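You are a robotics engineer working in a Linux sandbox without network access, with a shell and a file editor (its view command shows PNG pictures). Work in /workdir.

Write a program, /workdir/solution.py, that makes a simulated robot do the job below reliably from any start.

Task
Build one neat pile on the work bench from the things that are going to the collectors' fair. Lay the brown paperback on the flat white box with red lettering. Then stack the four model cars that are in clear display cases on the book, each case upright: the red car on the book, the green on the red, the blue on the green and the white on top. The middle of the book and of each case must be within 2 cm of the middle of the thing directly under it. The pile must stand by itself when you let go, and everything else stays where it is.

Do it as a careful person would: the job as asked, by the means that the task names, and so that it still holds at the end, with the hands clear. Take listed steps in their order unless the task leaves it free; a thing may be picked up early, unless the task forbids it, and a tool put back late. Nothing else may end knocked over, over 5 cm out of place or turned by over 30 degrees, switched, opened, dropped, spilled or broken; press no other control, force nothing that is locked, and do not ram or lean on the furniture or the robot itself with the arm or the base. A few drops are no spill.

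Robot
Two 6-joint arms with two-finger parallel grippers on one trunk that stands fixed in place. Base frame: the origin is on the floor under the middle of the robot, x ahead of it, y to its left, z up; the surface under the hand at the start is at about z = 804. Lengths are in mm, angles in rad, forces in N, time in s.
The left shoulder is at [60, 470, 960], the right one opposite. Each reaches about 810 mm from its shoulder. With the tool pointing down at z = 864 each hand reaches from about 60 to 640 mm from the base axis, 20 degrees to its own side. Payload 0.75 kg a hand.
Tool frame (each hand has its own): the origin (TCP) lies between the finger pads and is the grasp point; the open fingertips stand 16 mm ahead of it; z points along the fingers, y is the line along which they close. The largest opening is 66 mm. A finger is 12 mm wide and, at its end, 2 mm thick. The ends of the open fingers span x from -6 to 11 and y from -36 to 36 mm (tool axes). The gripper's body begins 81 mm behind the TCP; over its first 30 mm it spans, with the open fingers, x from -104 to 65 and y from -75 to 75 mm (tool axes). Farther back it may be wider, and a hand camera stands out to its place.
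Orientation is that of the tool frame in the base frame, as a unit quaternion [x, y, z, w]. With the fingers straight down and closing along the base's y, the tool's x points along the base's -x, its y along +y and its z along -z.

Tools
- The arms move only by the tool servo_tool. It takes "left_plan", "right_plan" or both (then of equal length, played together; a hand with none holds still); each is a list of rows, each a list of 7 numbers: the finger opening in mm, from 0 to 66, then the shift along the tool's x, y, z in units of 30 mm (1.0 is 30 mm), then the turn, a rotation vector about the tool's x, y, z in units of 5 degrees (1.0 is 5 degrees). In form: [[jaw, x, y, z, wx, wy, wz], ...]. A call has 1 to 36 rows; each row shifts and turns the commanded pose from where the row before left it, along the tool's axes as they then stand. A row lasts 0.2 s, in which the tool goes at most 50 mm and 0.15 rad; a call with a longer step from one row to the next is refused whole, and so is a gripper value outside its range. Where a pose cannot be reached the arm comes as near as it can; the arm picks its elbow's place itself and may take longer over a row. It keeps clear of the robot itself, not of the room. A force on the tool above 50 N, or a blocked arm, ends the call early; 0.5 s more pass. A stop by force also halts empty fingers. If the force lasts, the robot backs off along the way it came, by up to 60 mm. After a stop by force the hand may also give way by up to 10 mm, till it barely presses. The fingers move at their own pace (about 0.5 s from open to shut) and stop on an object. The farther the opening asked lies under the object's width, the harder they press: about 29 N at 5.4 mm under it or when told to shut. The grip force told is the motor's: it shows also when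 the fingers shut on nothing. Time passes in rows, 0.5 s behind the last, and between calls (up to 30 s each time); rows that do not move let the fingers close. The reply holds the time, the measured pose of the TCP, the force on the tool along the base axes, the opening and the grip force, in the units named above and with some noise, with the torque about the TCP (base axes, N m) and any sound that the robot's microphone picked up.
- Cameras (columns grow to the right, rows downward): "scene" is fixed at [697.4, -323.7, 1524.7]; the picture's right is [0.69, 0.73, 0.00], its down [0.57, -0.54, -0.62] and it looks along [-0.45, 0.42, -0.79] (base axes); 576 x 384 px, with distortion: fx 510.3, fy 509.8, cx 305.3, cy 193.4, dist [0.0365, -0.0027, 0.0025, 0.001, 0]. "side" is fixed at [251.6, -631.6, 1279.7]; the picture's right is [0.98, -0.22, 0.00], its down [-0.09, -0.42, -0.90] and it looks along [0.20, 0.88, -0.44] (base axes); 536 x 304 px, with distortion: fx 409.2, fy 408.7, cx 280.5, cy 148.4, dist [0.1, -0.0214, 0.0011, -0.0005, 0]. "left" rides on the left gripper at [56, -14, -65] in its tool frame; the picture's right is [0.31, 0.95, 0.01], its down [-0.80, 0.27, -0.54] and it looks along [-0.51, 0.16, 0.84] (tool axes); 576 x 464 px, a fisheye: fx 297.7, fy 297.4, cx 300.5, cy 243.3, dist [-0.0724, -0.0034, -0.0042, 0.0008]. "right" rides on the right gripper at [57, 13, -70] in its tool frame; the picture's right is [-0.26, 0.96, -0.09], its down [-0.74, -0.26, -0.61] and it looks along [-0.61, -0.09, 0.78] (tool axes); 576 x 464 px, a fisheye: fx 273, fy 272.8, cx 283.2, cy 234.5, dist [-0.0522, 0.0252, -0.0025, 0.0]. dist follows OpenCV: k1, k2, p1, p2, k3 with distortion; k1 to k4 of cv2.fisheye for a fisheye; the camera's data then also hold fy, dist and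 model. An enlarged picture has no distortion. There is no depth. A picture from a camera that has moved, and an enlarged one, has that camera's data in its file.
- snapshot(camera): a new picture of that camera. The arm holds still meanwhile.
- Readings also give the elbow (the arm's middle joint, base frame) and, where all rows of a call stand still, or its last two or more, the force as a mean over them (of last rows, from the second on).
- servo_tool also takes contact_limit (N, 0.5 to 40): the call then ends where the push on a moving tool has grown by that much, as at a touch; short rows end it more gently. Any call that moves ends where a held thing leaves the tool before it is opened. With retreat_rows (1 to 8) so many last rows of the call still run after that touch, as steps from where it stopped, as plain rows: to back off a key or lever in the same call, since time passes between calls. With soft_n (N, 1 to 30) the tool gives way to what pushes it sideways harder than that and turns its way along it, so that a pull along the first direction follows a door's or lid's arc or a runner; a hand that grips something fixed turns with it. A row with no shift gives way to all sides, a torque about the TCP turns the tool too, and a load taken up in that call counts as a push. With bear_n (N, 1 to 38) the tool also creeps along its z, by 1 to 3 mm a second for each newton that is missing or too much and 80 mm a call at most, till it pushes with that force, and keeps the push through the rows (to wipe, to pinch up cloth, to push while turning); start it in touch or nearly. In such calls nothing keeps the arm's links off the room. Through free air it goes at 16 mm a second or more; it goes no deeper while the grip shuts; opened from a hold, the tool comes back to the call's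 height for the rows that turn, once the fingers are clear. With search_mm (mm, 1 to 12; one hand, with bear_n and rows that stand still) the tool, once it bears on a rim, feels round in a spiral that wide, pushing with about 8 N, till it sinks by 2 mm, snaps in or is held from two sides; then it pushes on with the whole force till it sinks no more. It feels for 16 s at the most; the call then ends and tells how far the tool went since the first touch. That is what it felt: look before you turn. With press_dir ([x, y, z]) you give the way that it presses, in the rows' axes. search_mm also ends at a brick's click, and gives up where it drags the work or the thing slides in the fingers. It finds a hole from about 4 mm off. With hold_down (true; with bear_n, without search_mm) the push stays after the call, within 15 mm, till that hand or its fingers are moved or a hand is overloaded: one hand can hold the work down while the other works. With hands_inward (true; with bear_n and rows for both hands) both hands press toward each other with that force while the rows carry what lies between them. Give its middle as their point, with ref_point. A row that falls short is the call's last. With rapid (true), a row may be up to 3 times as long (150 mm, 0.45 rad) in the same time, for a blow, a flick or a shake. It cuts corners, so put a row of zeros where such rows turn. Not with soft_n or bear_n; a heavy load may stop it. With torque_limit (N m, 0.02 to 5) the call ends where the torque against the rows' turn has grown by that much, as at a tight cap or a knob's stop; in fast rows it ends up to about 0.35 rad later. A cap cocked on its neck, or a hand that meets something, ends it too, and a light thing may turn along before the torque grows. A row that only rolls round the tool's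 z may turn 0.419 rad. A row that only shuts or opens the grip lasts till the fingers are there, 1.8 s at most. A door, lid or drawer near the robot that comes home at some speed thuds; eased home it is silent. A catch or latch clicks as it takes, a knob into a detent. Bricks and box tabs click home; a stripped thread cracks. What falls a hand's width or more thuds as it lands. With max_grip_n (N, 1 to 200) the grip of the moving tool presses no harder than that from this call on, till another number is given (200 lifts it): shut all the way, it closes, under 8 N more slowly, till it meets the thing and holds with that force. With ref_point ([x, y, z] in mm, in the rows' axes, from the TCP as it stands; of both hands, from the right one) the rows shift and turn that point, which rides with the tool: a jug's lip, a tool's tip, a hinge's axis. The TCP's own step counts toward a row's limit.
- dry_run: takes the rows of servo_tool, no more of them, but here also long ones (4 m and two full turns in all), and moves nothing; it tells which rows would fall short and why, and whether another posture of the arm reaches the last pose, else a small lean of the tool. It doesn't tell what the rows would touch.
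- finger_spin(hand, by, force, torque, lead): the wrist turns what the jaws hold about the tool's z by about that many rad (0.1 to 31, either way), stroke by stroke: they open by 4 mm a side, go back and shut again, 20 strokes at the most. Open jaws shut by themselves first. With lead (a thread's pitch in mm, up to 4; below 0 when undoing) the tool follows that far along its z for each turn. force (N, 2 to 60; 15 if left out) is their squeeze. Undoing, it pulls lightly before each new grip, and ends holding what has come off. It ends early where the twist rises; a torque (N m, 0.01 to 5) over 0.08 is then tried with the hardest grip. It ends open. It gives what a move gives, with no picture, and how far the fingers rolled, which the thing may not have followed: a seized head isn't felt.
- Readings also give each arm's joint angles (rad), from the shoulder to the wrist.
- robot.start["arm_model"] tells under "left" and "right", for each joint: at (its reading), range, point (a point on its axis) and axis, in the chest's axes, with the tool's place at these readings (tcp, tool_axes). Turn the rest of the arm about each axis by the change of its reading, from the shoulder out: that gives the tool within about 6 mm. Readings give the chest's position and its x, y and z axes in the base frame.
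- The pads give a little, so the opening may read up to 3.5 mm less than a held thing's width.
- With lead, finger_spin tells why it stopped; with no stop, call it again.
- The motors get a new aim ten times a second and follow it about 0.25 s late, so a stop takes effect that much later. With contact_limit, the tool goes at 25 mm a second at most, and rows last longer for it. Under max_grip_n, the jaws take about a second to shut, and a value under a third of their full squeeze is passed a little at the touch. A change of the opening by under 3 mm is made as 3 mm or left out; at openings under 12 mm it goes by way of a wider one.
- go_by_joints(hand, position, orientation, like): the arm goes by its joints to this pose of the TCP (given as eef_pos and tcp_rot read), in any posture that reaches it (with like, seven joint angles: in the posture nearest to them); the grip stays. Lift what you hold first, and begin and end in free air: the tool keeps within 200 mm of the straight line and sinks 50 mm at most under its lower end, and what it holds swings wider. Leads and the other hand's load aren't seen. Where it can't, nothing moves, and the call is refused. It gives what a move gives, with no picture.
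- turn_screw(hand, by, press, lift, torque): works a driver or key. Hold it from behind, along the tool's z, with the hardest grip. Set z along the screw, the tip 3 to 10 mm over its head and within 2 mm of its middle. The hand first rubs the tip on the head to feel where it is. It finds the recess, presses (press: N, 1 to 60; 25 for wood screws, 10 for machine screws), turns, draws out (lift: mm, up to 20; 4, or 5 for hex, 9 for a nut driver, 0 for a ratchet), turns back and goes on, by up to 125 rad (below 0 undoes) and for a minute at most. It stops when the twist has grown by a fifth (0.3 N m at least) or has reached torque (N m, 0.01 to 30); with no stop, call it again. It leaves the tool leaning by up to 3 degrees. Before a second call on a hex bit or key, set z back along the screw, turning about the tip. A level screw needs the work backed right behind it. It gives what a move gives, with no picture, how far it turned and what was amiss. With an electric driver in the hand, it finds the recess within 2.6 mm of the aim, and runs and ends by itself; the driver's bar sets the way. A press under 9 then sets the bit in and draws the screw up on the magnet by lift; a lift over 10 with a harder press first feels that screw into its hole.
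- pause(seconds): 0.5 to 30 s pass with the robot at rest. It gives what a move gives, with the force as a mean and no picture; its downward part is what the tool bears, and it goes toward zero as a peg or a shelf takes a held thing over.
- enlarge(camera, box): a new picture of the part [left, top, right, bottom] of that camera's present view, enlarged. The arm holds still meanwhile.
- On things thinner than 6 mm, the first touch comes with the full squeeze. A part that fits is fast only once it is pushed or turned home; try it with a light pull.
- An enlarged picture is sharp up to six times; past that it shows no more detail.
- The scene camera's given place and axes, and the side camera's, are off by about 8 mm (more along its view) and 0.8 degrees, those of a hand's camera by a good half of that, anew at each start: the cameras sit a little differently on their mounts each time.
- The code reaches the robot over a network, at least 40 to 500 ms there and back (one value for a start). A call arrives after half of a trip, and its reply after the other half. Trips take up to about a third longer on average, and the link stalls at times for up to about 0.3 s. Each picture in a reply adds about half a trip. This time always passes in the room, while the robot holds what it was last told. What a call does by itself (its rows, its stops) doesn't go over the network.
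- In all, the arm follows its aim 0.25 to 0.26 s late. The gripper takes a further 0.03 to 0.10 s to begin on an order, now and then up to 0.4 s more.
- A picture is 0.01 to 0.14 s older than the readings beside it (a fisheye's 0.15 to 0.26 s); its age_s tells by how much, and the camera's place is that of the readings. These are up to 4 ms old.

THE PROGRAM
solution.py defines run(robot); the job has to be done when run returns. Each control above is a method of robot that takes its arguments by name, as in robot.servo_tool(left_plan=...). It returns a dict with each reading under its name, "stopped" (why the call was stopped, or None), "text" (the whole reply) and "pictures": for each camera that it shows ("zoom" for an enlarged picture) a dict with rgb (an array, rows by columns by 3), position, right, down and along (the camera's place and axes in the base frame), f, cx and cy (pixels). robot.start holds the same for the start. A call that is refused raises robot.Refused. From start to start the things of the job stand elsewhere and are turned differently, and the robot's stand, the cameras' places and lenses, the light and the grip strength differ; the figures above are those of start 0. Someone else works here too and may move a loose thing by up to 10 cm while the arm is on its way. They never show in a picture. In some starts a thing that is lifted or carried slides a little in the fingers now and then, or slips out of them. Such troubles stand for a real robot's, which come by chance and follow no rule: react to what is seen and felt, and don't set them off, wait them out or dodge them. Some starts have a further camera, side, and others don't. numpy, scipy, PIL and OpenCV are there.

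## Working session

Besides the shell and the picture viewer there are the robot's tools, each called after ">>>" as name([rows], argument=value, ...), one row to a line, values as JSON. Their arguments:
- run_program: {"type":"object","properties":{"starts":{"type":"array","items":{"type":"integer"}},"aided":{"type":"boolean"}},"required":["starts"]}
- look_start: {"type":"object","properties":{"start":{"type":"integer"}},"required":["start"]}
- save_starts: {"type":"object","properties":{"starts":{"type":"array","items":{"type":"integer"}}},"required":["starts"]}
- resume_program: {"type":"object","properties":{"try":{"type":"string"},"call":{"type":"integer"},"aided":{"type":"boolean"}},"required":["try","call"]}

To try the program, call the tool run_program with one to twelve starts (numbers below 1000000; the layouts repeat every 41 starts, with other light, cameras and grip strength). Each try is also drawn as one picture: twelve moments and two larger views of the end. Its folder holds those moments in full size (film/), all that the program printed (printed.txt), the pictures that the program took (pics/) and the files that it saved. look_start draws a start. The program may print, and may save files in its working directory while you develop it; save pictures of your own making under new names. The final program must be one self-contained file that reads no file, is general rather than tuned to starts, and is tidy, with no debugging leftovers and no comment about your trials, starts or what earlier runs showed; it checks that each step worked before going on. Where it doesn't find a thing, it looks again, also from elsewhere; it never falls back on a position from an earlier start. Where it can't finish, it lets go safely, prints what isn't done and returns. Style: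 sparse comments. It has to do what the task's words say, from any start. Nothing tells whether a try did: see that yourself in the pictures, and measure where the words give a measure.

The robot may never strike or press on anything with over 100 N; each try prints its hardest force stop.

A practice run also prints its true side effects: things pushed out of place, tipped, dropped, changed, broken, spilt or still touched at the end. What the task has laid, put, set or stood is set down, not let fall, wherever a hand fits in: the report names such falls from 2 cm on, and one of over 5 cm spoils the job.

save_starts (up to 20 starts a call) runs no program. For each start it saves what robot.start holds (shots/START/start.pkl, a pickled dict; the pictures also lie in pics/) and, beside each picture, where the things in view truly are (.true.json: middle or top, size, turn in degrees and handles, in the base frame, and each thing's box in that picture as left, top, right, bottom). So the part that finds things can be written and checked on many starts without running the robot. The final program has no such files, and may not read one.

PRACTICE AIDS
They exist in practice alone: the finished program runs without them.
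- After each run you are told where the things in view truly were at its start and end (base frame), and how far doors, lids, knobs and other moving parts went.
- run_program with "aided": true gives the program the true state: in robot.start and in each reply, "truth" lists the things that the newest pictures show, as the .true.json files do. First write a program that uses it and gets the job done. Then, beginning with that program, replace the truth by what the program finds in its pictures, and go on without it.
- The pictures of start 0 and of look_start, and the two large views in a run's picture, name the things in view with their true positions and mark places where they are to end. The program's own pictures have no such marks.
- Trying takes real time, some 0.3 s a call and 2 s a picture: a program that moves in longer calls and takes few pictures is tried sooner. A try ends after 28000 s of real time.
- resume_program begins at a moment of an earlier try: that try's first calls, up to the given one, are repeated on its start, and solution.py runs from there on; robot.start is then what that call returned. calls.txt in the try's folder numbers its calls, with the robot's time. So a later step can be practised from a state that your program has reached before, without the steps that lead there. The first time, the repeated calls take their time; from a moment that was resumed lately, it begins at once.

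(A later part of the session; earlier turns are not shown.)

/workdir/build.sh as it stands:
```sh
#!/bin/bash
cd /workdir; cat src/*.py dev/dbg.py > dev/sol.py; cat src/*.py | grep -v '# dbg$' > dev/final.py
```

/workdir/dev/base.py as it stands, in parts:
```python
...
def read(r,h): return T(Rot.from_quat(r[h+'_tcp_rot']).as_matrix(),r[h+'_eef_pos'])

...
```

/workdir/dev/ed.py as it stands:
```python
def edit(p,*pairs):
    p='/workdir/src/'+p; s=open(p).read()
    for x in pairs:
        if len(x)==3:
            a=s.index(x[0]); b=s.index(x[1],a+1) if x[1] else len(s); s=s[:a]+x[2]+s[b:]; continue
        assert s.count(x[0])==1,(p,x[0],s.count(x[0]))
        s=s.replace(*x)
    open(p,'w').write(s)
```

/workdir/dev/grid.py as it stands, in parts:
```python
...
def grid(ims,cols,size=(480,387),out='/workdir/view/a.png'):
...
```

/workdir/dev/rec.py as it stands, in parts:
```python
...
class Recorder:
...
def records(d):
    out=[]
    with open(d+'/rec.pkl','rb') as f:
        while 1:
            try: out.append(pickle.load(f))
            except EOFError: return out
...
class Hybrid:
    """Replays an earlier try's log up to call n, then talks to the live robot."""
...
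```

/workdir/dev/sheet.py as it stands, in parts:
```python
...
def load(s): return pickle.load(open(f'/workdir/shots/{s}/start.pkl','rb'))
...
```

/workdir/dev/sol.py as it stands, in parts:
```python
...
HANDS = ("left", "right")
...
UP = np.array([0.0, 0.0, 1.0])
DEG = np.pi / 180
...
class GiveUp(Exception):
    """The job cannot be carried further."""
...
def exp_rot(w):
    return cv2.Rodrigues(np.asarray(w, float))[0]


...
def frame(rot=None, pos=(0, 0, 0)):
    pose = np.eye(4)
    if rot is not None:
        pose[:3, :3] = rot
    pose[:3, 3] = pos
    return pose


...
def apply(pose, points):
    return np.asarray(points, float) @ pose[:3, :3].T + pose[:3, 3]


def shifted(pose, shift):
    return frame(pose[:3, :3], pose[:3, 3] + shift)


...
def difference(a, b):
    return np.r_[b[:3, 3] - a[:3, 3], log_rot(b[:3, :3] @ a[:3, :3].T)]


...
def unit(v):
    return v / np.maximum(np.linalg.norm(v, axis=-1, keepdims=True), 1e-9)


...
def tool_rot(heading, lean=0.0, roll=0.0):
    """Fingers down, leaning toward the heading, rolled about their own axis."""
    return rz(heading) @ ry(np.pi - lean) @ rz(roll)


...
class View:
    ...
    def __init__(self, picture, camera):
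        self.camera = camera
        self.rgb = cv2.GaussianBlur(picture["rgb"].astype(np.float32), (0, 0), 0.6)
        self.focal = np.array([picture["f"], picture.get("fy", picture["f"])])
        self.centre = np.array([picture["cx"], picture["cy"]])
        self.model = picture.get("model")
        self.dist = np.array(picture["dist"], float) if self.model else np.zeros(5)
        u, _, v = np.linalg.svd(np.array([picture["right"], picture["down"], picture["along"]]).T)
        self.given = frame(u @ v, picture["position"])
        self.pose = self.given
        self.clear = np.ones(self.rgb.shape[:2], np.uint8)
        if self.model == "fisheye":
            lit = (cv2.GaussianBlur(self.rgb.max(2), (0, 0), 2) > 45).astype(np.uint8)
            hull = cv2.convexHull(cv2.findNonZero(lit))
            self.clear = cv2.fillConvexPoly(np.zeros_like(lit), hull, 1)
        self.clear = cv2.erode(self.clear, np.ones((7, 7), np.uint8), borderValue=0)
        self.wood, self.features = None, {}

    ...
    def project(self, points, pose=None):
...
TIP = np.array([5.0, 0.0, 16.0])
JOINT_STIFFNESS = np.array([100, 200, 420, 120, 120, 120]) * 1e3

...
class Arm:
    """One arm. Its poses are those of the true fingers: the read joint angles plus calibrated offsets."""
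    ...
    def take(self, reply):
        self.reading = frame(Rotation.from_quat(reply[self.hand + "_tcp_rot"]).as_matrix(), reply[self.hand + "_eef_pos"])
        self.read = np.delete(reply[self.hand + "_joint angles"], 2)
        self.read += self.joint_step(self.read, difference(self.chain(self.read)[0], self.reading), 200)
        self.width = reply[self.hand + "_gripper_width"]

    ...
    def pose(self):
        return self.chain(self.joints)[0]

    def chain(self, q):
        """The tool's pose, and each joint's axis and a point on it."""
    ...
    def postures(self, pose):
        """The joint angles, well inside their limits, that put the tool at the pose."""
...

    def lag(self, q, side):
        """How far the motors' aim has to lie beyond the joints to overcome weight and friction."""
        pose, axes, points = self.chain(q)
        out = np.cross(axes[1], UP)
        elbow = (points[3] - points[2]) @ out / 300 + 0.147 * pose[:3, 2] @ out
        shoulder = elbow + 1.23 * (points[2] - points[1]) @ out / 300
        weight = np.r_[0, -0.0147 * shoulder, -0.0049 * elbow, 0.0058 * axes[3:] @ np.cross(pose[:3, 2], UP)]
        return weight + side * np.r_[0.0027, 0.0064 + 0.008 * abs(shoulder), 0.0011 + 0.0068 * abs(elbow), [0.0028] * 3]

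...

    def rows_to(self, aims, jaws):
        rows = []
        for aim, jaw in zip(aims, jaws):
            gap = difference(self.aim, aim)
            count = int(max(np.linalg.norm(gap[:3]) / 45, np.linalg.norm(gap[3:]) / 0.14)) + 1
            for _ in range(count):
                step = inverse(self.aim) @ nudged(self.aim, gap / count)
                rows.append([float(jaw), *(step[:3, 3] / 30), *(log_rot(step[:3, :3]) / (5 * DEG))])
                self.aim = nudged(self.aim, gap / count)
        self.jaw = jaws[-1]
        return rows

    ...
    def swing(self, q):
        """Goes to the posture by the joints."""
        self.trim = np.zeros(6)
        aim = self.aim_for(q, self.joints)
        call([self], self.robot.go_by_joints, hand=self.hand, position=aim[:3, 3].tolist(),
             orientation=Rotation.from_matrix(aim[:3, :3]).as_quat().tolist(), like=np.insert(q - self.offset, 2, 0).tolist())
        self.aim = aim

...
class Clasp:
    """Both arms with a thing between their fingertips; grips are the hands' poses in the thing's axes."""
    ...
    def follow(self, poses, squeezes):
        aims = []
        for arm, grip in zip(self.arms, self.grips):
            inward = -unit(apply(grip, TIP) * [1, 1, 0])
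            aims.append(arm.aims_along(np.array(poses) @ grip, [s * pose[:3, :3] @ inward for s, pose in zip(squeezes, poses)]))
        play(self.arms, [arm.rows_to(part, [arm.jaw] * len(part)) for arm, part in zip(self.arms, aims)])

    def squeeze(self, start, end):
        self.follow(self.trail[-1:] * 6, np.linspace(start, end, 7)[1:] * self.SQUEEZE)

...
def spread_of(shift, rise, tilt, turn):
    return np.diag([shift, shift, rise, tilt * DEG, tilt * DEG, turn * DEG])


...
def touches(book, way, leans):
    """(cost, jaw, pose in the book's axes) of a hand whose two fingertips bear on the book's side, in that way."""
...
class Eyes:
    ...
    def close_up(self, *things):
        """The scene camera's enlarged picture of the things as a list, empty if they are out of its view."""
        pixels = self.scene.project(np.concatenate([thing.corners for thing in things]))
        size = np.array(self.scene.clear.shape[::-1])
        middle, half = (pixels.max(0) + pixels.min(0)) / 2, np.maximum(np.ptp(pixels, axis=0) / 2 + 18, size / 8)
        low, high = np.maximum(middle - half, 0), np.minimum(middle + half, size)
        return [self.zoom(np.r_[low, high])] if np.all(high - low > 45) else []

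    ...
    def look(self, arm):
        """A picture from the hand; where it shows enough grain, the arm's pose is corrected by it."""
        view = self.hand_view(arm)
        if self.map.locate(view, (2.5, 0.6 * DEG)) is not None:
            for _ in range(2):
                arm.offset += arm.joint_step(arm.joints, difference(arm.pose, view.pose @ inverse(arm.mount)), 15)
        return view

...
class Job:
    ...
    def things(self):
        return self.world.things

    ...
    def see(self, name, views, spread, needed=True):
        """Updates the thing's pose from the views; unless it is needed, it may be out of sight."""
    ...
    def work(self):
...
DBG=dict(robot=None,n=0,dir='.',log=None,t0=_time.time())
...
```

View /workdir/runs/014_start16/film.png

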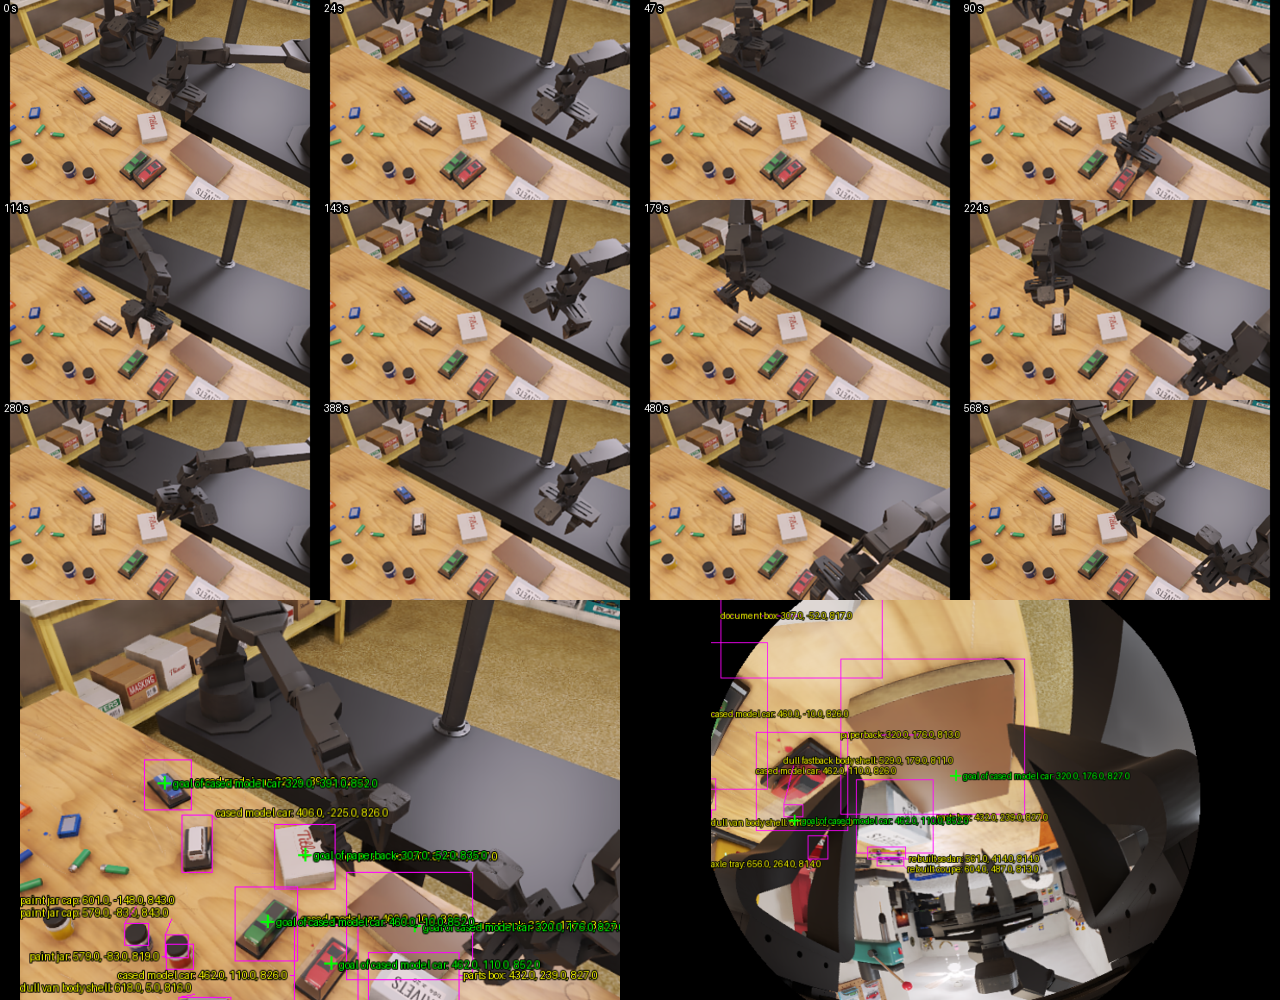

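```bash
cd /workdir && cat dev/calls.py; python - <<'E'
import sys; sys.path.insert(0,'/workdir/dev')
from rec import *
L=records('/workdir/runs/014_start16')
for i in list(range(203,211))+list(range(389,393)):
    n,k,r=L[i]; print(i,n,[(x,len(k[x])) for x in k if 'plan' in x],r['t'],r['left_wrist_force'],r['left_wrist_torque'],r['right_wrist_force'],r['right_wrist_torque'],[l for l in r['text'].split('\n') if 'sound' in l or 'thud' in l])
E
grep -n "see#" runs/014_start16/log.txt | sed -n 15,22p | cut -c1-140
```

```text
import sys; sys.path.insert(0,'/workdir/dev')
from rec import *
L=records('/workdir/runs/'+sys.argv[1].replace('_','_start'))
for i in range(int(sys.argv[2]),min(int(sys.argv[3])+1,len(L))):
    n,k,r=L[i]; h=k.get('hand') or next((x for x in('left','right') if x+'_plan' in k),None)
    if isinstance(r,str): print(i,n,r); continue
    if h: print(i,n[:5],h[0],len(k.get(h+'_plan',[])),r['t'],r[h+'_eef_pos'],'F',r[h+'_wrist_force'],'w',r[h+'_gripper_width'],r[h+'_finger_force'],r['stopped'] or '',[l for l in r['text'].split('\n') if not l.startswith(('left','right','chest','t:'))] or '')
203 servo_tool [('right_plan', 1)] 232.8 [0.6, 0.8, -8.9] [-0.05, 0.04, 0.06] [0.7, 2.0, 4.5] [0.26, -0.1, -0.13] []
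204 servo_tool [('left_plan', 2)] 233.8 [-8.9, 4.4, 3.9] [0.04, 0.07, -0.11] [-0.1, -0.6, 3.3] [0.29, -0.09, -0.09] []
205 servo_tool [('left_plan', 1)] 234.5 [-9.9, 4.5, 2.8] [-0.01, -0.22, 0.11] [-0.2, -1.2, 4.2] [0.3, -0.09, -0.12] []
206 servo_tool [('right_plan', 2)] 235.5 [-10.1, 5.6, 2.9] [-0.05, -0.06, 0.15] [-8.9, -20.7, 2.8] [0.29, -0.13, -0.16] []
207 servo_tool [('right_plan', 2)] 236.4 [-7.5, 8.2, 2.6] [0.0, 0.01, 0.17] [-9.0, -21.1, 3.6] [-0.32, 0.12, -0.04] []
208 servo_tool [('left_plan', 6), ('right_plan', 6)] 238.2 [-3.1, 20.0, 3.0] [0.16, -0.37, 0.55] [-9.3, -29.8, 4.7] [-0.54, 0.28, -0.18] []
209 servo_tool [('left_plan', 16), ('right_plan', 16)] 242.0 [0.7, 0.1, -9.4] [-0.09, -0.35, 0.21] [-1.3, 0.7, -8.6] [0.32, -0.28, -0.13] []
210 servo_tool [('left_plan', 12)] 244.9 [1.8, -0.9, 5.5] [-0.03, 0.31, -0.22] [-0.3, 0.2, -7.6] [0.27, -0.32, -0.1] []
389 servo_tool [('right_plan', 2)] 446.5 [-3.9, 2.9, 5.9] [-0.01, 0.36, -0.29] [-9.7, -16.8, 6.0] [0.27, 0.06, -0.02] []
390 servo_tool [('right_plan', 2)] 447.5 [-2.3, 5.0, 5.6] [-0.07, 0.36, -0.03] [-9.3, -19.2, 6.6] [0.22, -0.04, -0.04] []
391 servo_tool [('left_plan', 6), ('right_plan', 6)] 449.2 [-3.5, 18.6, 4.0] [0.06, 0.1, 0.42] [-8.0, -25.2, 6.7] [0.01, 0.27, -0.27] []
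392 servo_tool [('left_plan', 16), ('right_plan', 16)] 453.0 [-1.0, -1.0, -8.4] [-0.06, -0.32, 0.27] [0.4, -0.3, -8.8] [0.38, -0.14, -0.05] []
31:[188 218s] see#15 book share 0.85 [151, 185] moved [-0.  -0.1 -0.1] [-0. -0.  0.] at [322.6 161.8 808.8]
32:[191 222s] see#16 book share 0.97 [71] moved [-0.4 -0.4 -0. ] [-0.  -0.  -0.6] at [322.2 161.4 808.8]
33:[197 226s] see#17 book share 0.80 [165, 168] moved [1.  0.9 0.8] [0.  0.  0.4] at [323.3 162.3 809.6]
34:[200 230s] see#18 book share 0.84 [124] moved [-0.3 -0.1 -0.3] [-0. -0. -1.] at [322.9 162.2 809.2]
42:[279 322s] see#19 book share 0.75 [138, 190] moved [ 0.3 -0.4  0.4] [-0.   0.   0.1] at [324.2 163.7 809.5]
43:[282 325s] see#20 book share 0.93 [71] moved [ 0.5 -0.3  0.1] [-0.  -0.   0.3] at [324.7 163.4 809.5]
44:[288 330s] see#21 book share 0.73 [164, 170] moved [-0.6  0.2 -0.5] [-0.  -0.  -0.3] at [324.1 163.5 809. ]
45:[291 334s] see#22 book share 0.80 [120] moved [ 0.4 -1.  -1. ] [ 0.   0.  -1.1] at [324.5 162.5 808. ]
```

```bash
cd /workdir && sed -n 35,38p runs/014_start16/log.txt; python - <<'E'
import json,glob
for f in glob.glob('/workdir/shots/16/pics/*scene.true.json'):
    for t in json.load(open(f)):
        if 'paperback' in str(t): print(t)
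E
cat > solution.py <<'E'
import sys; sys.path.insert(0,'/workdir/dev')
import sol, cv2, numpy as np
from sol import *
from rec import *
def run(robot):
    robot=sol.DBG['robot']=Recorder(Hybrid('/workdir/runs/014_start16',207,robot))
    job=Job(robot); n=[0]
    def shot():
        for a in job.arms:
            p=job.eyes.scene.project(apply(a.pose,TIP)); r=robot.enlarge(camera='scene',box=[int(v) for v in (p[0]-30,p[1]-25,p[0]+30,min(p[1]+20,384))])
            cv2.imwrite('x%d.png'%n[0],r['pictures']['zoom']['rgb'][...,::-1]); n[0]+=1
        for a in job.arms:
            r=robot.snapshot(camera=a.hand); cv2.imwrite('x%d.png'%n[0],r['pictures'][a.hand]['rgb'][...,::-1]); n[0]+=1
    old=Clasp.move
    def move(s,goal,step):
        shot()
        for k in range(8):
            old(s,shifted(s.trail[-1],2.5*UP),3); s.holds
            r=robot.snapshot(camera='scene'); print([t.get('middle') for t in r['truth'] if 'paperback' in str(t)],r['left_wrist_force'],r['right_wrist_force'])
            if k==2: shot()
        raise GiveUp('x')
    Clasp.move=move
    try: job.work()
    except GiveUp: pass
E
```

```text
[205 234s] feel [-0.4  0.  -0.2]
[207 236s] feel [1.3 2.2 2.1]
[208 238s] clasp 5.05 [ 0.1  4.  -2.4] [ 0.8 -1.  -1.8]
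[209 242s] clasp -23.45 [ -6.9 -12.4   0.6] [-5.8 10.7  8.9]
```

>>> resume_program(try="014_start16", call=207, aided=true)

```text
start 16: the program crashed; ended at 269 s after 7 calls; force stops 0; side effects: book row paperback3 is still touched; picture: runs/015_start16/film.png
truly, at the start (base frame, mm): paperback middle [317.0, 160.0, 813.0], turned 168.0 degrees; document box middle [307.0, -52.0, 817.0], turned 48.0 degrees; cased model car middle [456.0, 55.0, 826.0], turned -10.0 degrees; cased model car middle [458.0, -1.0, 826.0], turned -3.0 degrees; cased model car middle [329.0, -391.0, 826.0], turned -104.0 degrees; cased model car middle [394.0, -193.0, 826.0], turned -89.0 degrees; parts box middle [432.0, 239.0, 827.0], turned -91.0 degrees; dull fastback body shell middle [529.0, 179.0, 811.0], turned -30.0 degrees; paint jar cap middle [579.0, -83.0, 843.0], turned -100.0 degrees; paint jar middle [579.0, -83.0, 819.0], turned -100.0 degrees; dull van body shell middle [618.0, 5.0, 816.0], turned -56.0 degrees; paint jar cap middle [601.0, -148.0, 843.0], turned -125.0 degrees; paint jar middle [601.0, -148.0, 819.0], turned -125.0 degrees; wheel axle middle [666.0, 229.0, 811.0], turned -74.0 degrees; wheel axle middle [664.0, 248.0, 811.0], turned -74.0 degrees; wheel axle middle [655.0, 266.0, 811.0], turned -74.0 degrees
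truly, at the end (base frame, mm): paperback middle [318.0, 162.0, 813.0], turned 79.0 degrees; document box middle [307.0, -52.0, 817.0], turned 48.0 degrees; cased model car middle [462.0, 110.0, 826.0], turned 0.0 degrees; cased model car middle [460.0, -10.0, 826.0], turned 2.0 degrees; cased model car middle [329.0, -391.0, 826.0], turned -104.0 degrees; cased model car middle [406.0, -225.0, 826.0], turned -135.0 degrees; parts box middle [432.0, 239.0, 827.0], turned -91.0 degrees; dull fastback body shell middle [529.0, 179.0, 811.0], turned -30.0 degrees; rebuilt sedan middle [561.0, 414.0, 814.0], turned -57.0 degrees; wheel axle middle [645.0, 302.0, 811.0], turned -74.0 degrees; paint jar middle [579.0, -83.0, 819.0], turned -100.0 degrees; paint jar cap middle [579.0, -83.0, 843.0], turned -100.0 degrees; axle tray middle [656.0, 264.0, 814.0], turned -74.0 degrees; dull van body shell middle [618.0, 5.0, 816.0], turned -56.0 degrees; rebuilt coupe middle [604.0, 487.0, 813.0], turned -87.0 degrees; paint jar middle [601.0, -148.0, 819.0], turned -125.0 degrees
truly, parts that move: press lever turns from 0 (shut) to 85 (open) degrees: -0 at the start, -0 to -0 on the way, -0 at the end; buffer switch turns from -12 (shut) to 12 (open) degrees: -12 at the start, -12 to -12 on the way, -12 at the end
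the green has moved
Traceback (most recent call last):
  File "solution.py", line 23, in run
    try: job.work()
         ~~~~~~~~^^
  File "/workdir/dev/sol.py", line 2030, in work
    if self.step():
       ~~~~~~~~~^^
  File "/workdir/dev/sol.py", line 2014, in step
    self.clasp([plan, plan.partner])
    ~~~~~~~~~~^^^^^^^^^^^^^^^^^^^^^^
  File "/workdir/dev/sol.py", line 1897, in clasp
    both.move(pose, step)
    ~~~~~~~~~^^^^^^^^^^^^
  File "solution.py", line 19, in move
    r=robot.snapshot(camera='scene'); print([t.get('middle') for t in r['truth'] if 'paperback' in str(t)],r['left_wrist_force'],r['right_wrist_force'])
                                                                                                           ~^^^^^^^^^^^^^^^^^^^^
KeyError: 'left_wrist_force'
```

```bash
cd /workdir && cat dev/grid.py; python - <<'E'
import sys; sys.path.insert(0,'/workdir/dev')
import cv2,json,glob
from grid import grid
grid([cv2.imread(f'/workdir/runs/015_start16/x{i}.png')[...,::-1] for i in range(4)],2,(576,440))
print(open(glob.glob('/workdir/shots/16/pics/*scene.true.json')[0]).read()[:400])
E
```

```text
import cv2,numpy as np
def grid(ims,cols,size=(480,387),out='/workdir/view/a.png'):
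    T=[]
    for im in ims:
        im=np.clip(im,0,255).astype(np.uint8)
        if im.ndim==2: im=np.dstack([im]*3)
        s=min(size[0]/im.shape[1],size[1]/im.shape[0]); im=cv2.resize(im,None,fx=s,fy=s,interpolation=cv2.INTER_AREA if s<1 else cv2.INTER_LINEAR)
        t=np.zeros((size[1],size[0],3),np.uint8); t[:im.shape[0],:im.shape[1]]=im[:size[1],:size[0]]; T.append(t)
    while len(T)%cols: T.append(T[0]*0)
    cv2.imwrite(out,np.vstack([np.hstack(T[i:i+cols]) for i in range(0,len(T),cols)])[...,::-1])
{"time_s": 0.0, "things": [{"name": "paperback", "centre": [317.0, 160.0, 813.0], "size": [22.0, 112.0, 178.0], "yaw": 168.0, "tilt": 90, "foot_top_z": [802.0, 824.0], "box": [306, 256, 429, 358]}, {"name": "document box", "centre": [307.0, -52.0, 817.0], "size": [120.0, 90.0, 30.0], "yaw": 48.0, "tilt": 0, "foot_top_z": [802.0, 832.0], "box": [244, 214, 302, 277]}, {"name": "cased model car", "ce
```

View /workdir/view/a.png

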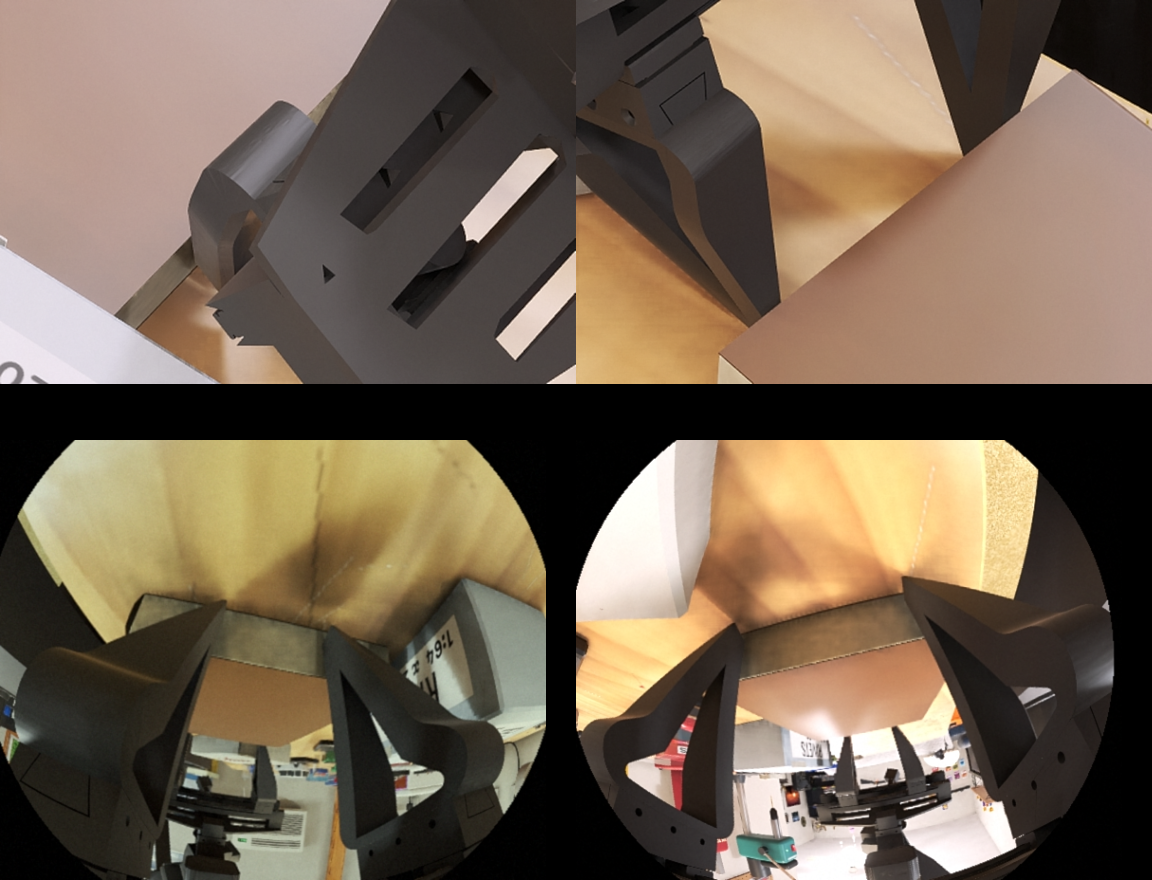

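```bash
cd /workdir && cat > solution.py <<'E'
import sys; sys.path.insert(0,'/workdir/dev')
import sol, cv2, numpy as np
from sol import *
from rec import *
def run(robot):
    robot=sol.DBG['robot']=Recorder(Hybrid('/workdir/runs/014_start16',207,robot))
    job=Job(robot); n=[0]
    old=Clasp.move
    def truth():
        r=robot.snapshot(camera='scene'); return [t['foot_top_z'] for t in r['truth'] if t['name']=='paperback'][0]
    def trial(s,tag):
        home=s.trail[0]; out=[]
        for h in (4,8,16):
            old(s,shifted(home,h*UP),3); s.holds; out.append(truth())
        print(tag,out)
        old(s,home,3); s.squeeze(1,0)
    def move(s,goal,step):
        trial(s,'25 11N')
        book=job.things['book']
        for lean,F in ((25,22),(42,11),(42,22)):
            for a,g in zip(job.arms,s.grips): a.move(book.pose@shifted(g,10*unit(apply(g,TIP)*[1,1,0])),6)
            book=job.see('book',job.eyes.close_up(book),spread_of(4,.3,0,2))
            G=[]
            for a,g in zip(job.arms,s.grips):
                out=unit(apply(g,TIP)*[1,0,0])
                t=min((t for c,j,t in touches(book,-book.pose[:3,:3]@out,(lean,)) if j==a.jaw),key=lambda t:np.linalg.norm(difference(t,g)[3:]))
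                a.move(book.pose@shifted(t,8*out),6,1.5); a.move(book.pose@t,6); G.append(t)
            s=Clasp(job.arms,G,book.pose); s.SQUEEZE=F; s.squeeze(0,1); s.holds; trial(s,(lean,F))
        raise GiveUp('x')
    Clasp.move=move
    try: job.work()
    except GiveUp: pass
E
```

```text
(no output)
```

>>> resume_program(try="014_start16", call=207, aided=true)

```text
start 16: the program ran to its end; ended at 632 s after 335 calls; force stops 1, the hardest at 56 N; side effects: none; picture: runs/016_start16/film.png
truly, at the start (base frame, mm): paperback middle [317.0, 160.0, 813.0], turned 168.0 degrees; document box middle [307.0, -52.0, 817.0], turned 48.0 degrees; cased model car middle [456.0, 55.0, 826.0], turned -10.0 degrees; cased model car middle [458.0, -1.0, 826.0], turned -3.0 degrees; cased model car middle [329.0, -391.0, 826.0], turned -104.0 degrees; cased model car middle [394.0, -193.0, 826.0], turned -89.0 degrees; parts box middle [432.0, 239.0, 827.0], turned -91.0 degrees; dull fastback body shell middle [529.0, 179.0, 811.0], turned -30.0 degrees; paint jar cap middle [579.0, -83.0, 843.0], turned -100.0 degrees; paint jar middle [579.0, -83.0, 819.0], turned -100.0 degrees; dull van body shell middle [618.0, 5.0, 816.0], turned -56.0 degrees; paint jar cap middle [601.0, -148.0, 843.0], turned -125.0 degrees; paint jar middle [601.0, -148.0, 819.0], turned -125.0 degrees; wheel axle middle [666.0, 229.0, 811.0], turned -74.0 degrees; wheel axle middle [664.0, 248.0, 811.0], turned -74.0 degrees; wheel axle middle [655.0, 266.0, 811.0], turned -74.0 degrees
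truly, at the end (base frame, mm): paperback middle [353.0, 243.0, 813.0], turned -44.0 degrees; document box middle [307.0, -52.0, 817.0], turned 48.0 degrees; cased model car middle [462.0, 110.0, 826.0], turned 0.0 degrees; cased model car middle [460.0, -10.0, 826.0], turned 2.0 degrees; cased model car middle [329.0, -391.0, 826.0], turned -104.0 degrees; cased model car middle [406.0, -225.0, 826.0], turned -135.0 degrees; parts box middle [445.0, 238.0, 827.0], turned -97.0 degrees; dull fastback body shell middle [529.0, 179.0, 811.0], turned -30.0 degrees; rebuilt sedan middle [561.0, 414.0, 814.0], turned -57.0 degrees; front wheels middle [573.0, 394.0, 820.0], turned to -0.0 degrees (shut 0.0, open 360.0); wheel axle middle [645.0, 302.0, 811.0], turned -74.0 degrees; rebuilt coupe middle [604.0, 487.0, 813.0], turned -87.0 degrees; axle tray middle [656.0, 264.0, 814.0], turned -74.0 degrees; dull van body shell middle [618.0, 5.0, 816.0], turned -56.0 degrees; paint jar cap middle [579.0, -83.0, 843.0], turned -100.0 degrees; paint jar middle [579.0, -83.0, 819.0], turned -100.0 degrees
truly, parts that move: press lever turns from 0 (shut) to 85 (open) degrees: -0 at the start, -0 to -0 on the way, -0 at the end; rear wheels turns from 0 (shut) to 360 (open) degrees: -0 at the start, -0 to -0 on the way, -0 at the end; front wheels turns from 0 (shut) to 360 (open) degrees: -0 at the start, -0 to -0 on the way, -0 at the end; front wheels turns from 0 (shut) to 360 (open) degrees: -0 at the start, -0 to -0 on the way, -0 at the end; rear wheels turns from 0 (shut) to 360 (open) degrees: -0 at the start, -0 to -0 on the way, -0 at the end; front wheels turns from 0 (shut) to 360 (open) degrees: -0 at the start, -0 to -0 on the way, -0 at the end; rear wheels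 turns from 0 (shut) to 360 (open) degrees: -0 at the start, -0 to -0 on the way, -0 at the end; battery contact spring slides from 0 (shut) to 2 (open) mm: -0 at the start, -0 to -0 on the way, -0 at the end
the green has moved
25 11N [[802.0, 825.0], [802.0, 824.0], [802.0, 824.0]]
a move was stopped: stopped in row 1 (left hand): the force on the tool passed its limit at 56 N (the readings are from after the stop); the commanded pose is now the measured one
the book is not between the fingers
the book is not between the fingers
25 11N [[802.0, 825.0], [802.0, 830.0], [802.0, 835.0]]
(25, 22) [[802.0, 828.0], [802.0, 834.0], [802.0, 839.0]]
(42, 11) [[802.0, 825.0], [802.0, 829.0], [802.0, 824.0]]
the book is not where it should be
```

```bash
cd /workdir && grep clasp runs/016_start16/log.txt
```

```text
[208 267s] clasp 5.07 [ 0.8  4.  -2.3] [ 0.9 -0.9 -1.6]
[209 268s] clasp 5.11 [ 0.4  3.4 -3.4] [ 0.2 -1.4 -4.5]
[211 269s] clasp 5.0 [ 0.7  2.7 -4.1] [ 0.  -1.9 -5. ]
[213 270s] clasp -21.95 [ -7.4 -11.7   1.6] [-4.5  9.8 11.2]
[313 379s] clasp 8.39 [ 1.5  6.6 -2.5] [ 0.5 -1.4 -1.6]
[404 476s] clasp 7.9 [ 2.4  6.3 -2.3] [ 2.9 -1.6 -0.2]
[492 570s] clasp 6.84 [ 0.4  6.1 -2.9] [ 2.3 -0.9 -0.5]
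[493 571s] clasp 6.77 [ 0.9  4.9 -2.9] [ 1.4 -1.8 -4.7]
[495 572s] clasp 6.49 [-0.6  4.5 -2.9] [ 1.4 -2.1 -8.9]
[497 573s] clasp 6.31 [-0.2  3.1 -1.6] [  0.2  -2.6 -13.9]
[511 588s] clasp 6.91 [ 1.1  6.  -1.4] [-0.2 -0.4 -0.6]
[512 589s] clasp 6.41 [-0.5  5.5 -2.7] [-0.5 -0.6 -4.6]
[514 590s] clasp 6.04 [-0.3  5.  -0.9] [-0.5 -0.6 -8.6]
[516 591s] clasp 6.03 [-0.7  2.7 -0.5] [ -1.2  -2.3 -16.6]
[527 611s] clasp 5.8 [ 1.3  4.6 -1.2] [ 2.5 -1.3  0.7]
[528 612s] clasp 5.54 [ 0.7  3.7 -1.9] [ 0.6 -1.7 -3.6]
[530 613s] clasp 5.45 [ 1.1  3.2 -1.9] [ 0.9 -2.1 -7.6]
[532 614s] clasp -12.06 [-3.8 -7.7  0.9] [-5.8  4.6  2. ]
```

```bash
cd /workdir/dev && cat > t_j.py <<'E'
import sys; sys.path.insert(0,'/workdir/dev')
from sol import *
from rec import records
class R: pass
log=records('/workdir/runs/'+sys.argv[1].replace('_','_start')); r=R(); r.start=log[0][2]
for h in sys.argv[2].split(','):
    a=Arm(r,h); a.limits=a.limits+[[-.1],[.1]]; a.reach+=7; aim=None
    for i,(n,k,rep) in enumerate(log):
        if isinstance(rep,str): continue
        if n=='go_by_joints' and k['hand']==h: aim=frame(Rotation.from_quat(k['orientation']).as_matrix(),k['position'])
        elif n=='servo_tool' and h+'_plan' in k and aim is not None:
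            for row in k[h+'_plan']: aim=aim@frame(exp_rot(np.array(row[4:])*5*DEG),np.array(row[1:4])*30)
        else: continue
        a.take(rep); P=a.postures(aim)
        if P and any(int(s.split('-')[0])<=i<=int(s.split('-')[1]) for s in sys.argv[3:]):
            q=min(P,key=lambda p:np.abs(p-a.read).max()); pose,axes,pts=a.chain(a.read)
            tau=np.cross(axes,pose[:3,3]-pts)@rep[h+'_wrist_force']/1000+axes@rep[h+'_wrist_torque']
            print(i,h[0],'read',(a.read*1000).round().astype(int),'aim-',((q-a.read)*1000).round().astype(int),'tau',tau,'F',rep[h+'_wrist_force'],rep['stopped'] and 'STOP' or '')
        if rep['stopped']: aim=a.reading
E
python t_j.py 016_16 right,left 510-517; python t_j.py 016_16 left 213-216
```

```text
510 r read [1098  976  848  166  917 -398] aim- [  8  -9 -11   4 -12  -5] tau [-0.3  2.3  7.6 -0.3  6.   0.1] F [-14.9, -33.2, 3.8] 
511 r read [1104  976  848  164  913 -389] aim- [ 38 -26 -25  21 -44 -20] tau [-6.6  0.9  6.9 -1.5  6.1  0.5] F [-5.7, -35.5, 6.8] 
512 r read [1104  977  846  164  916 -386] aim- [ 33 -79 -27  18 -36 -19] tau [-6.3  8.   8.3 -1.8  4.1  0.4] F [-0.7, -23.4, -8.0] 
514 r read [1104  977  846  164  916 -386] aim- [ 33 -83 -31  18 -27 -17] tau [-6.4  5.9  3.2 -1.5  0.4  0.4] F [8.4, -3.7, -9.1] 
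516 r read [1103  976  844  165  929 -386] aim- [ 33 -91 -37  13 -22 -12] tau [-6.7  9.6  7.4 -1.8  2.5  0.5] F [3.5, -15.1, -12.8] 
511 l read [  188   242  2189   656   817 -2012] aim- [ 78 -22  -9  54  22 -27] tau [-12.4   2.1   2.   -4.5  -3.5   0.5] F [4.3, 36.2, -6.2] 
512 l read [  188   235  2189   653   831 -2007] aim- [ 80 -34 -11  49  22 -20] tau [-11.9   3.1   2.4  -4.6  -3.7   0.5] F [4.6, 34.8, -9.8] 
514 l read [  188   217  2189   649   840 -2000] aim- [ 79 -27 -13  45  23 -16] tau [-11.8   2.8   2.   -4.5  -3.7   0.4] F [5.3, 34.2, -9.4] 
516 l read [  193   196  2183   640   863 -1976] aim- [ 74 -27 -13  41  22 -19] tau [-11.    2.4   2.1  -4.2  -3.2   0.5] F [4.2, 31.7, -8.0] 
213 l read [  426   202  2176   703   801 -1862] aim- [ -1 -28 -14   6   9  -5] tau [-0.6  2.8  1.8 -0.8 -0.8 -0. ] F [0.4, 1.3, -8.9] 
215 l read [  419   214  2178   756   786 -1905] aim- [  1  35   6  -6 -22 -17] tau [-0.  -9.2 -2.9  1.   3.2  0.2] F [-6.3, 6.7, 32.3] 
216 l read [  402   215  2178   764   781 -1901] aim- [-18  35   8 -30 -24 -20] tau [ 3.8 -8.5 -2.8  2.5  3.8  0.4] F [-10.5, -5.1, 28.9] 
```

```bash
cd /workdir && cat > /tmp/e1.py <<'E'
import sys; sys.path.insert(0,'/workdir/dev')
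from ed import edit
edit('d_arm.py',
("[100, 200, 420, 120, 120, 120]","[160, 180, 260, 85, 160, 20]"),
("    def lag(","    def rows_to(",'''    def lag(self, q, side, push=(0, 0, 0)):
        """How far the motors' aim has to lie beyond the joints to overcome weight and friction, and to push with the fingertips."""
        pose, axes, points = self.chain(q)
        out = np.cross(axes[1], UP)
        elbow = (points[3] - points[2]) @ out / 300 + 0.147 * pose[:3, 2] @ out
        shoulder = elbow + 1.23 * (points[2] - points[1]) @ out / 300
        load = np.r_[0, -0.0147 * shoulder, -0.0049 * elbow, 0.0058 * axes[3:] @ np.cross(pose[:3, 2], UP)]
        load += np.cross(axes, apply(pose, TIP) - points) @ push / JOINT_STIFFNESS
        return load + side * (np.r_[0.0027, 0.0064, 0.0011 + 0.0041 * abs(elbow), 0.002, 0.002, 0.0028] + 0.55 * np.abs(load))

    def aim_for(self, q, last, push=(0, 0, 0)):
        share = np.minimum(np.abs(q - last) / 0.0015, 1)
        self.side += (np.sign(q - last) - self.side) * share
        q = q - self.offset
        return self.chain(q + self.lag(q, self.side, push) + self.trim)[0]

'''),
("[s * pose[:3, :3] @ inward for","[s * (pose[:3, :3] @ inward + 0.12 * UP) for"),
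)
E
python /tmp/e1.py && ./build.sh && cat > solution.py <<'E'
import sys; sys.path.insert(0,'/workdir/dev')
import sol, cv2, numpy as np
from sol import *
from rec import *
def run(robot):
    robot=sol.DBG['robot']=Recorder(Hybrid('/workdir/runs/014_start16',207,robot))
    job=Job(robot); n=[0]
    sq=Clasp.squeeze
    def truth():
        r=robot.snapshot(camera='scene'); return [t['foot_top_z'] for t in r['truth'] if t['name']=='paperback'][0]
    def first(s,*_):
        Clasp.squeeze=sq; book=job.things['book']; outs=[unit(apply(g,TIP)*[1,0,0]) for g in s.grips]
        try:
          for lean,rolls,F in ((30,(1,-1),14),(30,(1,-1),9),(30,(1,-1),5),(42,(0,2),18),(42,(0,2),12)):
            for a,o in zip(job.arms,outs): a.move(shifted(a.pose,8*book.pose[:3,:3]@o),6); a.move(shifted(a.pose,70*UP))
            book=job.see('book',job.eyes.close_up(book)+[job.eyes.look(a) for a in job.arms],spread_of(5,.3,0,3))
            G=[]
            for a,o in zip(job.arms,outs):
                C=[]
                for r in rolls:
                    rot=tool_rot(np.arctan2(0,-o[0]),lean*DEG,r*np.pi/2); tip=TIP-[0,33*np.sign(rot[2,1])*(r%2),0]
                    t=frame(rot,(book.half[0]+(1 if r%2 else 7))*o-1*UP-rot@tip)
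                    C+=[(np.abs(q-a.joints).sum(),q,t) for q in a.postures(book.pose@shifted(t,8*o+70*UP))]
                _,q,t=min(C,key=lambda c:c[0]); a.swing(q); a.jaw=66.0 if rolls[0] else 40.0; job.eyes.look(a)
                a.move(book.pose@shifted(t,8*o),10,1.5); job.eyes.look(a); a.move(book.pose@t,6); G.append(t)
            s=Clasp(job.arms,G,book.pose); s.SQUEEZE=F; s.squeeze(0,1); s.holds; out=[]
            for h in (10,20,30):
                s.move(shifted(book.pose,h*UP),4); ok=s.holds; out+=[round(np.linalg.norm(robot.last[h+'_wrist_force'])) for h in HANDS]+[truth()]
            print(lean,rolls,F,out)
            if ok: s.move(book.pose,4)
            s.squeeze(1,0)
        except Retry as e: print(e)
        raise GiveUp('x')
    Clasp.squeeze=first
    try: job.work()
    except GiveUp: pass
E
```

```text
(no output)
```

>>> resume_program(try="014_start16", call=207, aided=true)

```text
start 16: the program ran to its end; ended at 401 s after 127 calls; force stops 1, the hardest at 50 N; side effects: book row paperback3 is still touched; safe papers is still touched; picture: runs/017_start16/film.png
truly, at the start (base frame, mm): paperback middle [317.0, 160.0, 813.0], turned 168.0 degrees; document box middle [307.0, -52.0, 817.0], turned 48.0 degrees; cased model car middle [456.0, 55.0, 826.0], turned -10.0 degrees; cased model car middle [458.0, -1.0, 826.0], turned -3.0 degrees; cased model car middle [329.0, -391.0, 826.0], turned -104.0 degrees; cased model car middle [394.0, -193.0, 826.0], turned -89.0 degrees; parts box middle [432.0, 239.0, 827.0], turned -91.0 degrees; dull fastback body shell middle [529.0, 179.0, 811.0], turned -30.0 degrees; paint jar cap middle [579.0, -83.0, 843.0], turned -100.0 degrees; paint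 jar middle [579.0, -83.0, 819.0], turned -100.0 degrees; dull van body shell middle [618.0, 5.0, 816.0], turned -56.0 degrees; paint jar cap middle [601.0, -148.0, 843.0], turned -125.0 degrees; paint jar middle [601.0, -148.0, 819.0], turned -125.0 degrees; wheel axle middle [666.0, 229.0, 811.0], turned -74.0 degrees; wheel axle middle [664.0, 248.0, 811.0], turned -74.0 degrees; wheel axle middle [655.0, 266.0, 811.0], turned -74.0 degrees
truly, at the end (base frame, mm): paperback middle [322.0, 178.0, 813.0], turned 49.0 degrees; document box middle [314.0, -32.0, 817.0], turned 49.0 degrees; cased model car middle [462.0, 110.0, 826.0], turned 0.0 degrees; cased model car middle [460.0, -10.0, 826.0], turned 2.0 degrees; cased model car middle [329.0, -391.0, 826.0], turned -104.0 degrees; cased model car middle [406.0, -225.0, 826.0], turned -135.0 degrees; parts box middle [432.0, 239.0, 827.0], turned -91.0 degrees; dull fastback body shell middle [529.0, 179.0, 811.0], turned -30.0 degrees; rebuilt sedan middle [561.0, 414.0, 814.0], turned -57.0 degrees; wheel axle middle [645.0, 302.0, 811.0], turned -74.0 degrees; axle tray middle [656.0, 264.0, 814.0], turned -74.0 degrees; paint jar cap middle [579.0, -83.0, 843.0], turned -100.0 degrees; paint jar middle [579.0, -83.0, 819.0], turned -100.0 degrees; dull van body shell middle [618.0, 5.0, 816.0], turned -56.0 degrees; rebuilt coupe middle [604.0, 487.0, 813.0], turned -87.0 degrees; paint jar cap middle [601.0, -148.0, 843.0], turned -125.0 degrees
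truly, parts that move: front wheels turns from 0 (shut) to 360 (open) degrees: -0 at the start, -0 to -0 on the way, -0 at the end; rear wheels turns from 0 (shut) to 360 (open) degrees: -0 at the start, -0 to -0 on the way, -0 at the end; rear wheels turns from 0 (shut) to 360 (open) degrees: -0 at the start, -0 to -0 on the way, -0 at the end; rear wheels turns from 0 (shut) to 360 (open) degrees: -0 at the start, -0 to -0 on the way, -0 at the end
the green has moved
30 (1, -1) 14 [17, 15, [813.0, 850.0], 22, 23, [821.0, 851.0], 17, 17, [831.0, 871.0]]
30 (1, -1) 9 [21, 19, [811.0, 835.0], 19, 20, [821.0, 846.0], 19, 20, [831.0, 856.0]]
30 (1, -1) 5 [17, 17, [810.0, 835.0], 17, 13, [820.0, 845.0], 16, 17, [830.0, 855.0]]
a move was stopped: stopped in row 6 (right hand): the force on the tool passed its limit at 50 N (the readings are from after the stop); the commanded pose is now the measured one
```

```bash
cd /workdir && grep clasp runs/017_start16/log.txt
```

```text
[231 293s] clasp -0.4 [-1.8 -2.3  0.1] [-1.2 -1.6  1.3]
[232 295s] clasp 0.82 [4.2 5.1 1.5] [ 7.   4.2 14.2]
[234 297s] clasp -0.24 [0.1 0.5 0.2] [1.2 1.  4.4]
[236 298s] clasp 1.01 [4.  4.6 0. ] [ 3.4  4.3 15.1]
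[265 330s] clasp 7.17 [ 2.3  4.5 -1.4] [ 1.2 -2.3 -1. ]
[266 331s] clasp 6.84 [ 1.8  4.9 -1.2] [ 1.8 -1.6 -1.8]
[268 333s] clasp 6.77 [ 2.   4.5 -1.3] [ 1.6 -1.8 -2. ]
[270 334s] clasp 7.21 [ 1.7  4.3 -1. ] [ 1.7 -2.6 -1. ]
[300 365s] clasp 9.03 [ 2.9  4.5 -1.2] [ 4.  -4.6 -1.4]
[301 367s] clasp 8.6 [ 2.7  4.4 -1.5] [ 3.9 -4.1 -3.1]
[303 368s] clasp 8.64 [ 2.6  4.8 -1.7] [ 3.5 -3.6 -3.4]
[305 370s] clasp 8.77 [ 2.1  4.1 -1.5] [ 2.7 -4.4 -3.7]
```

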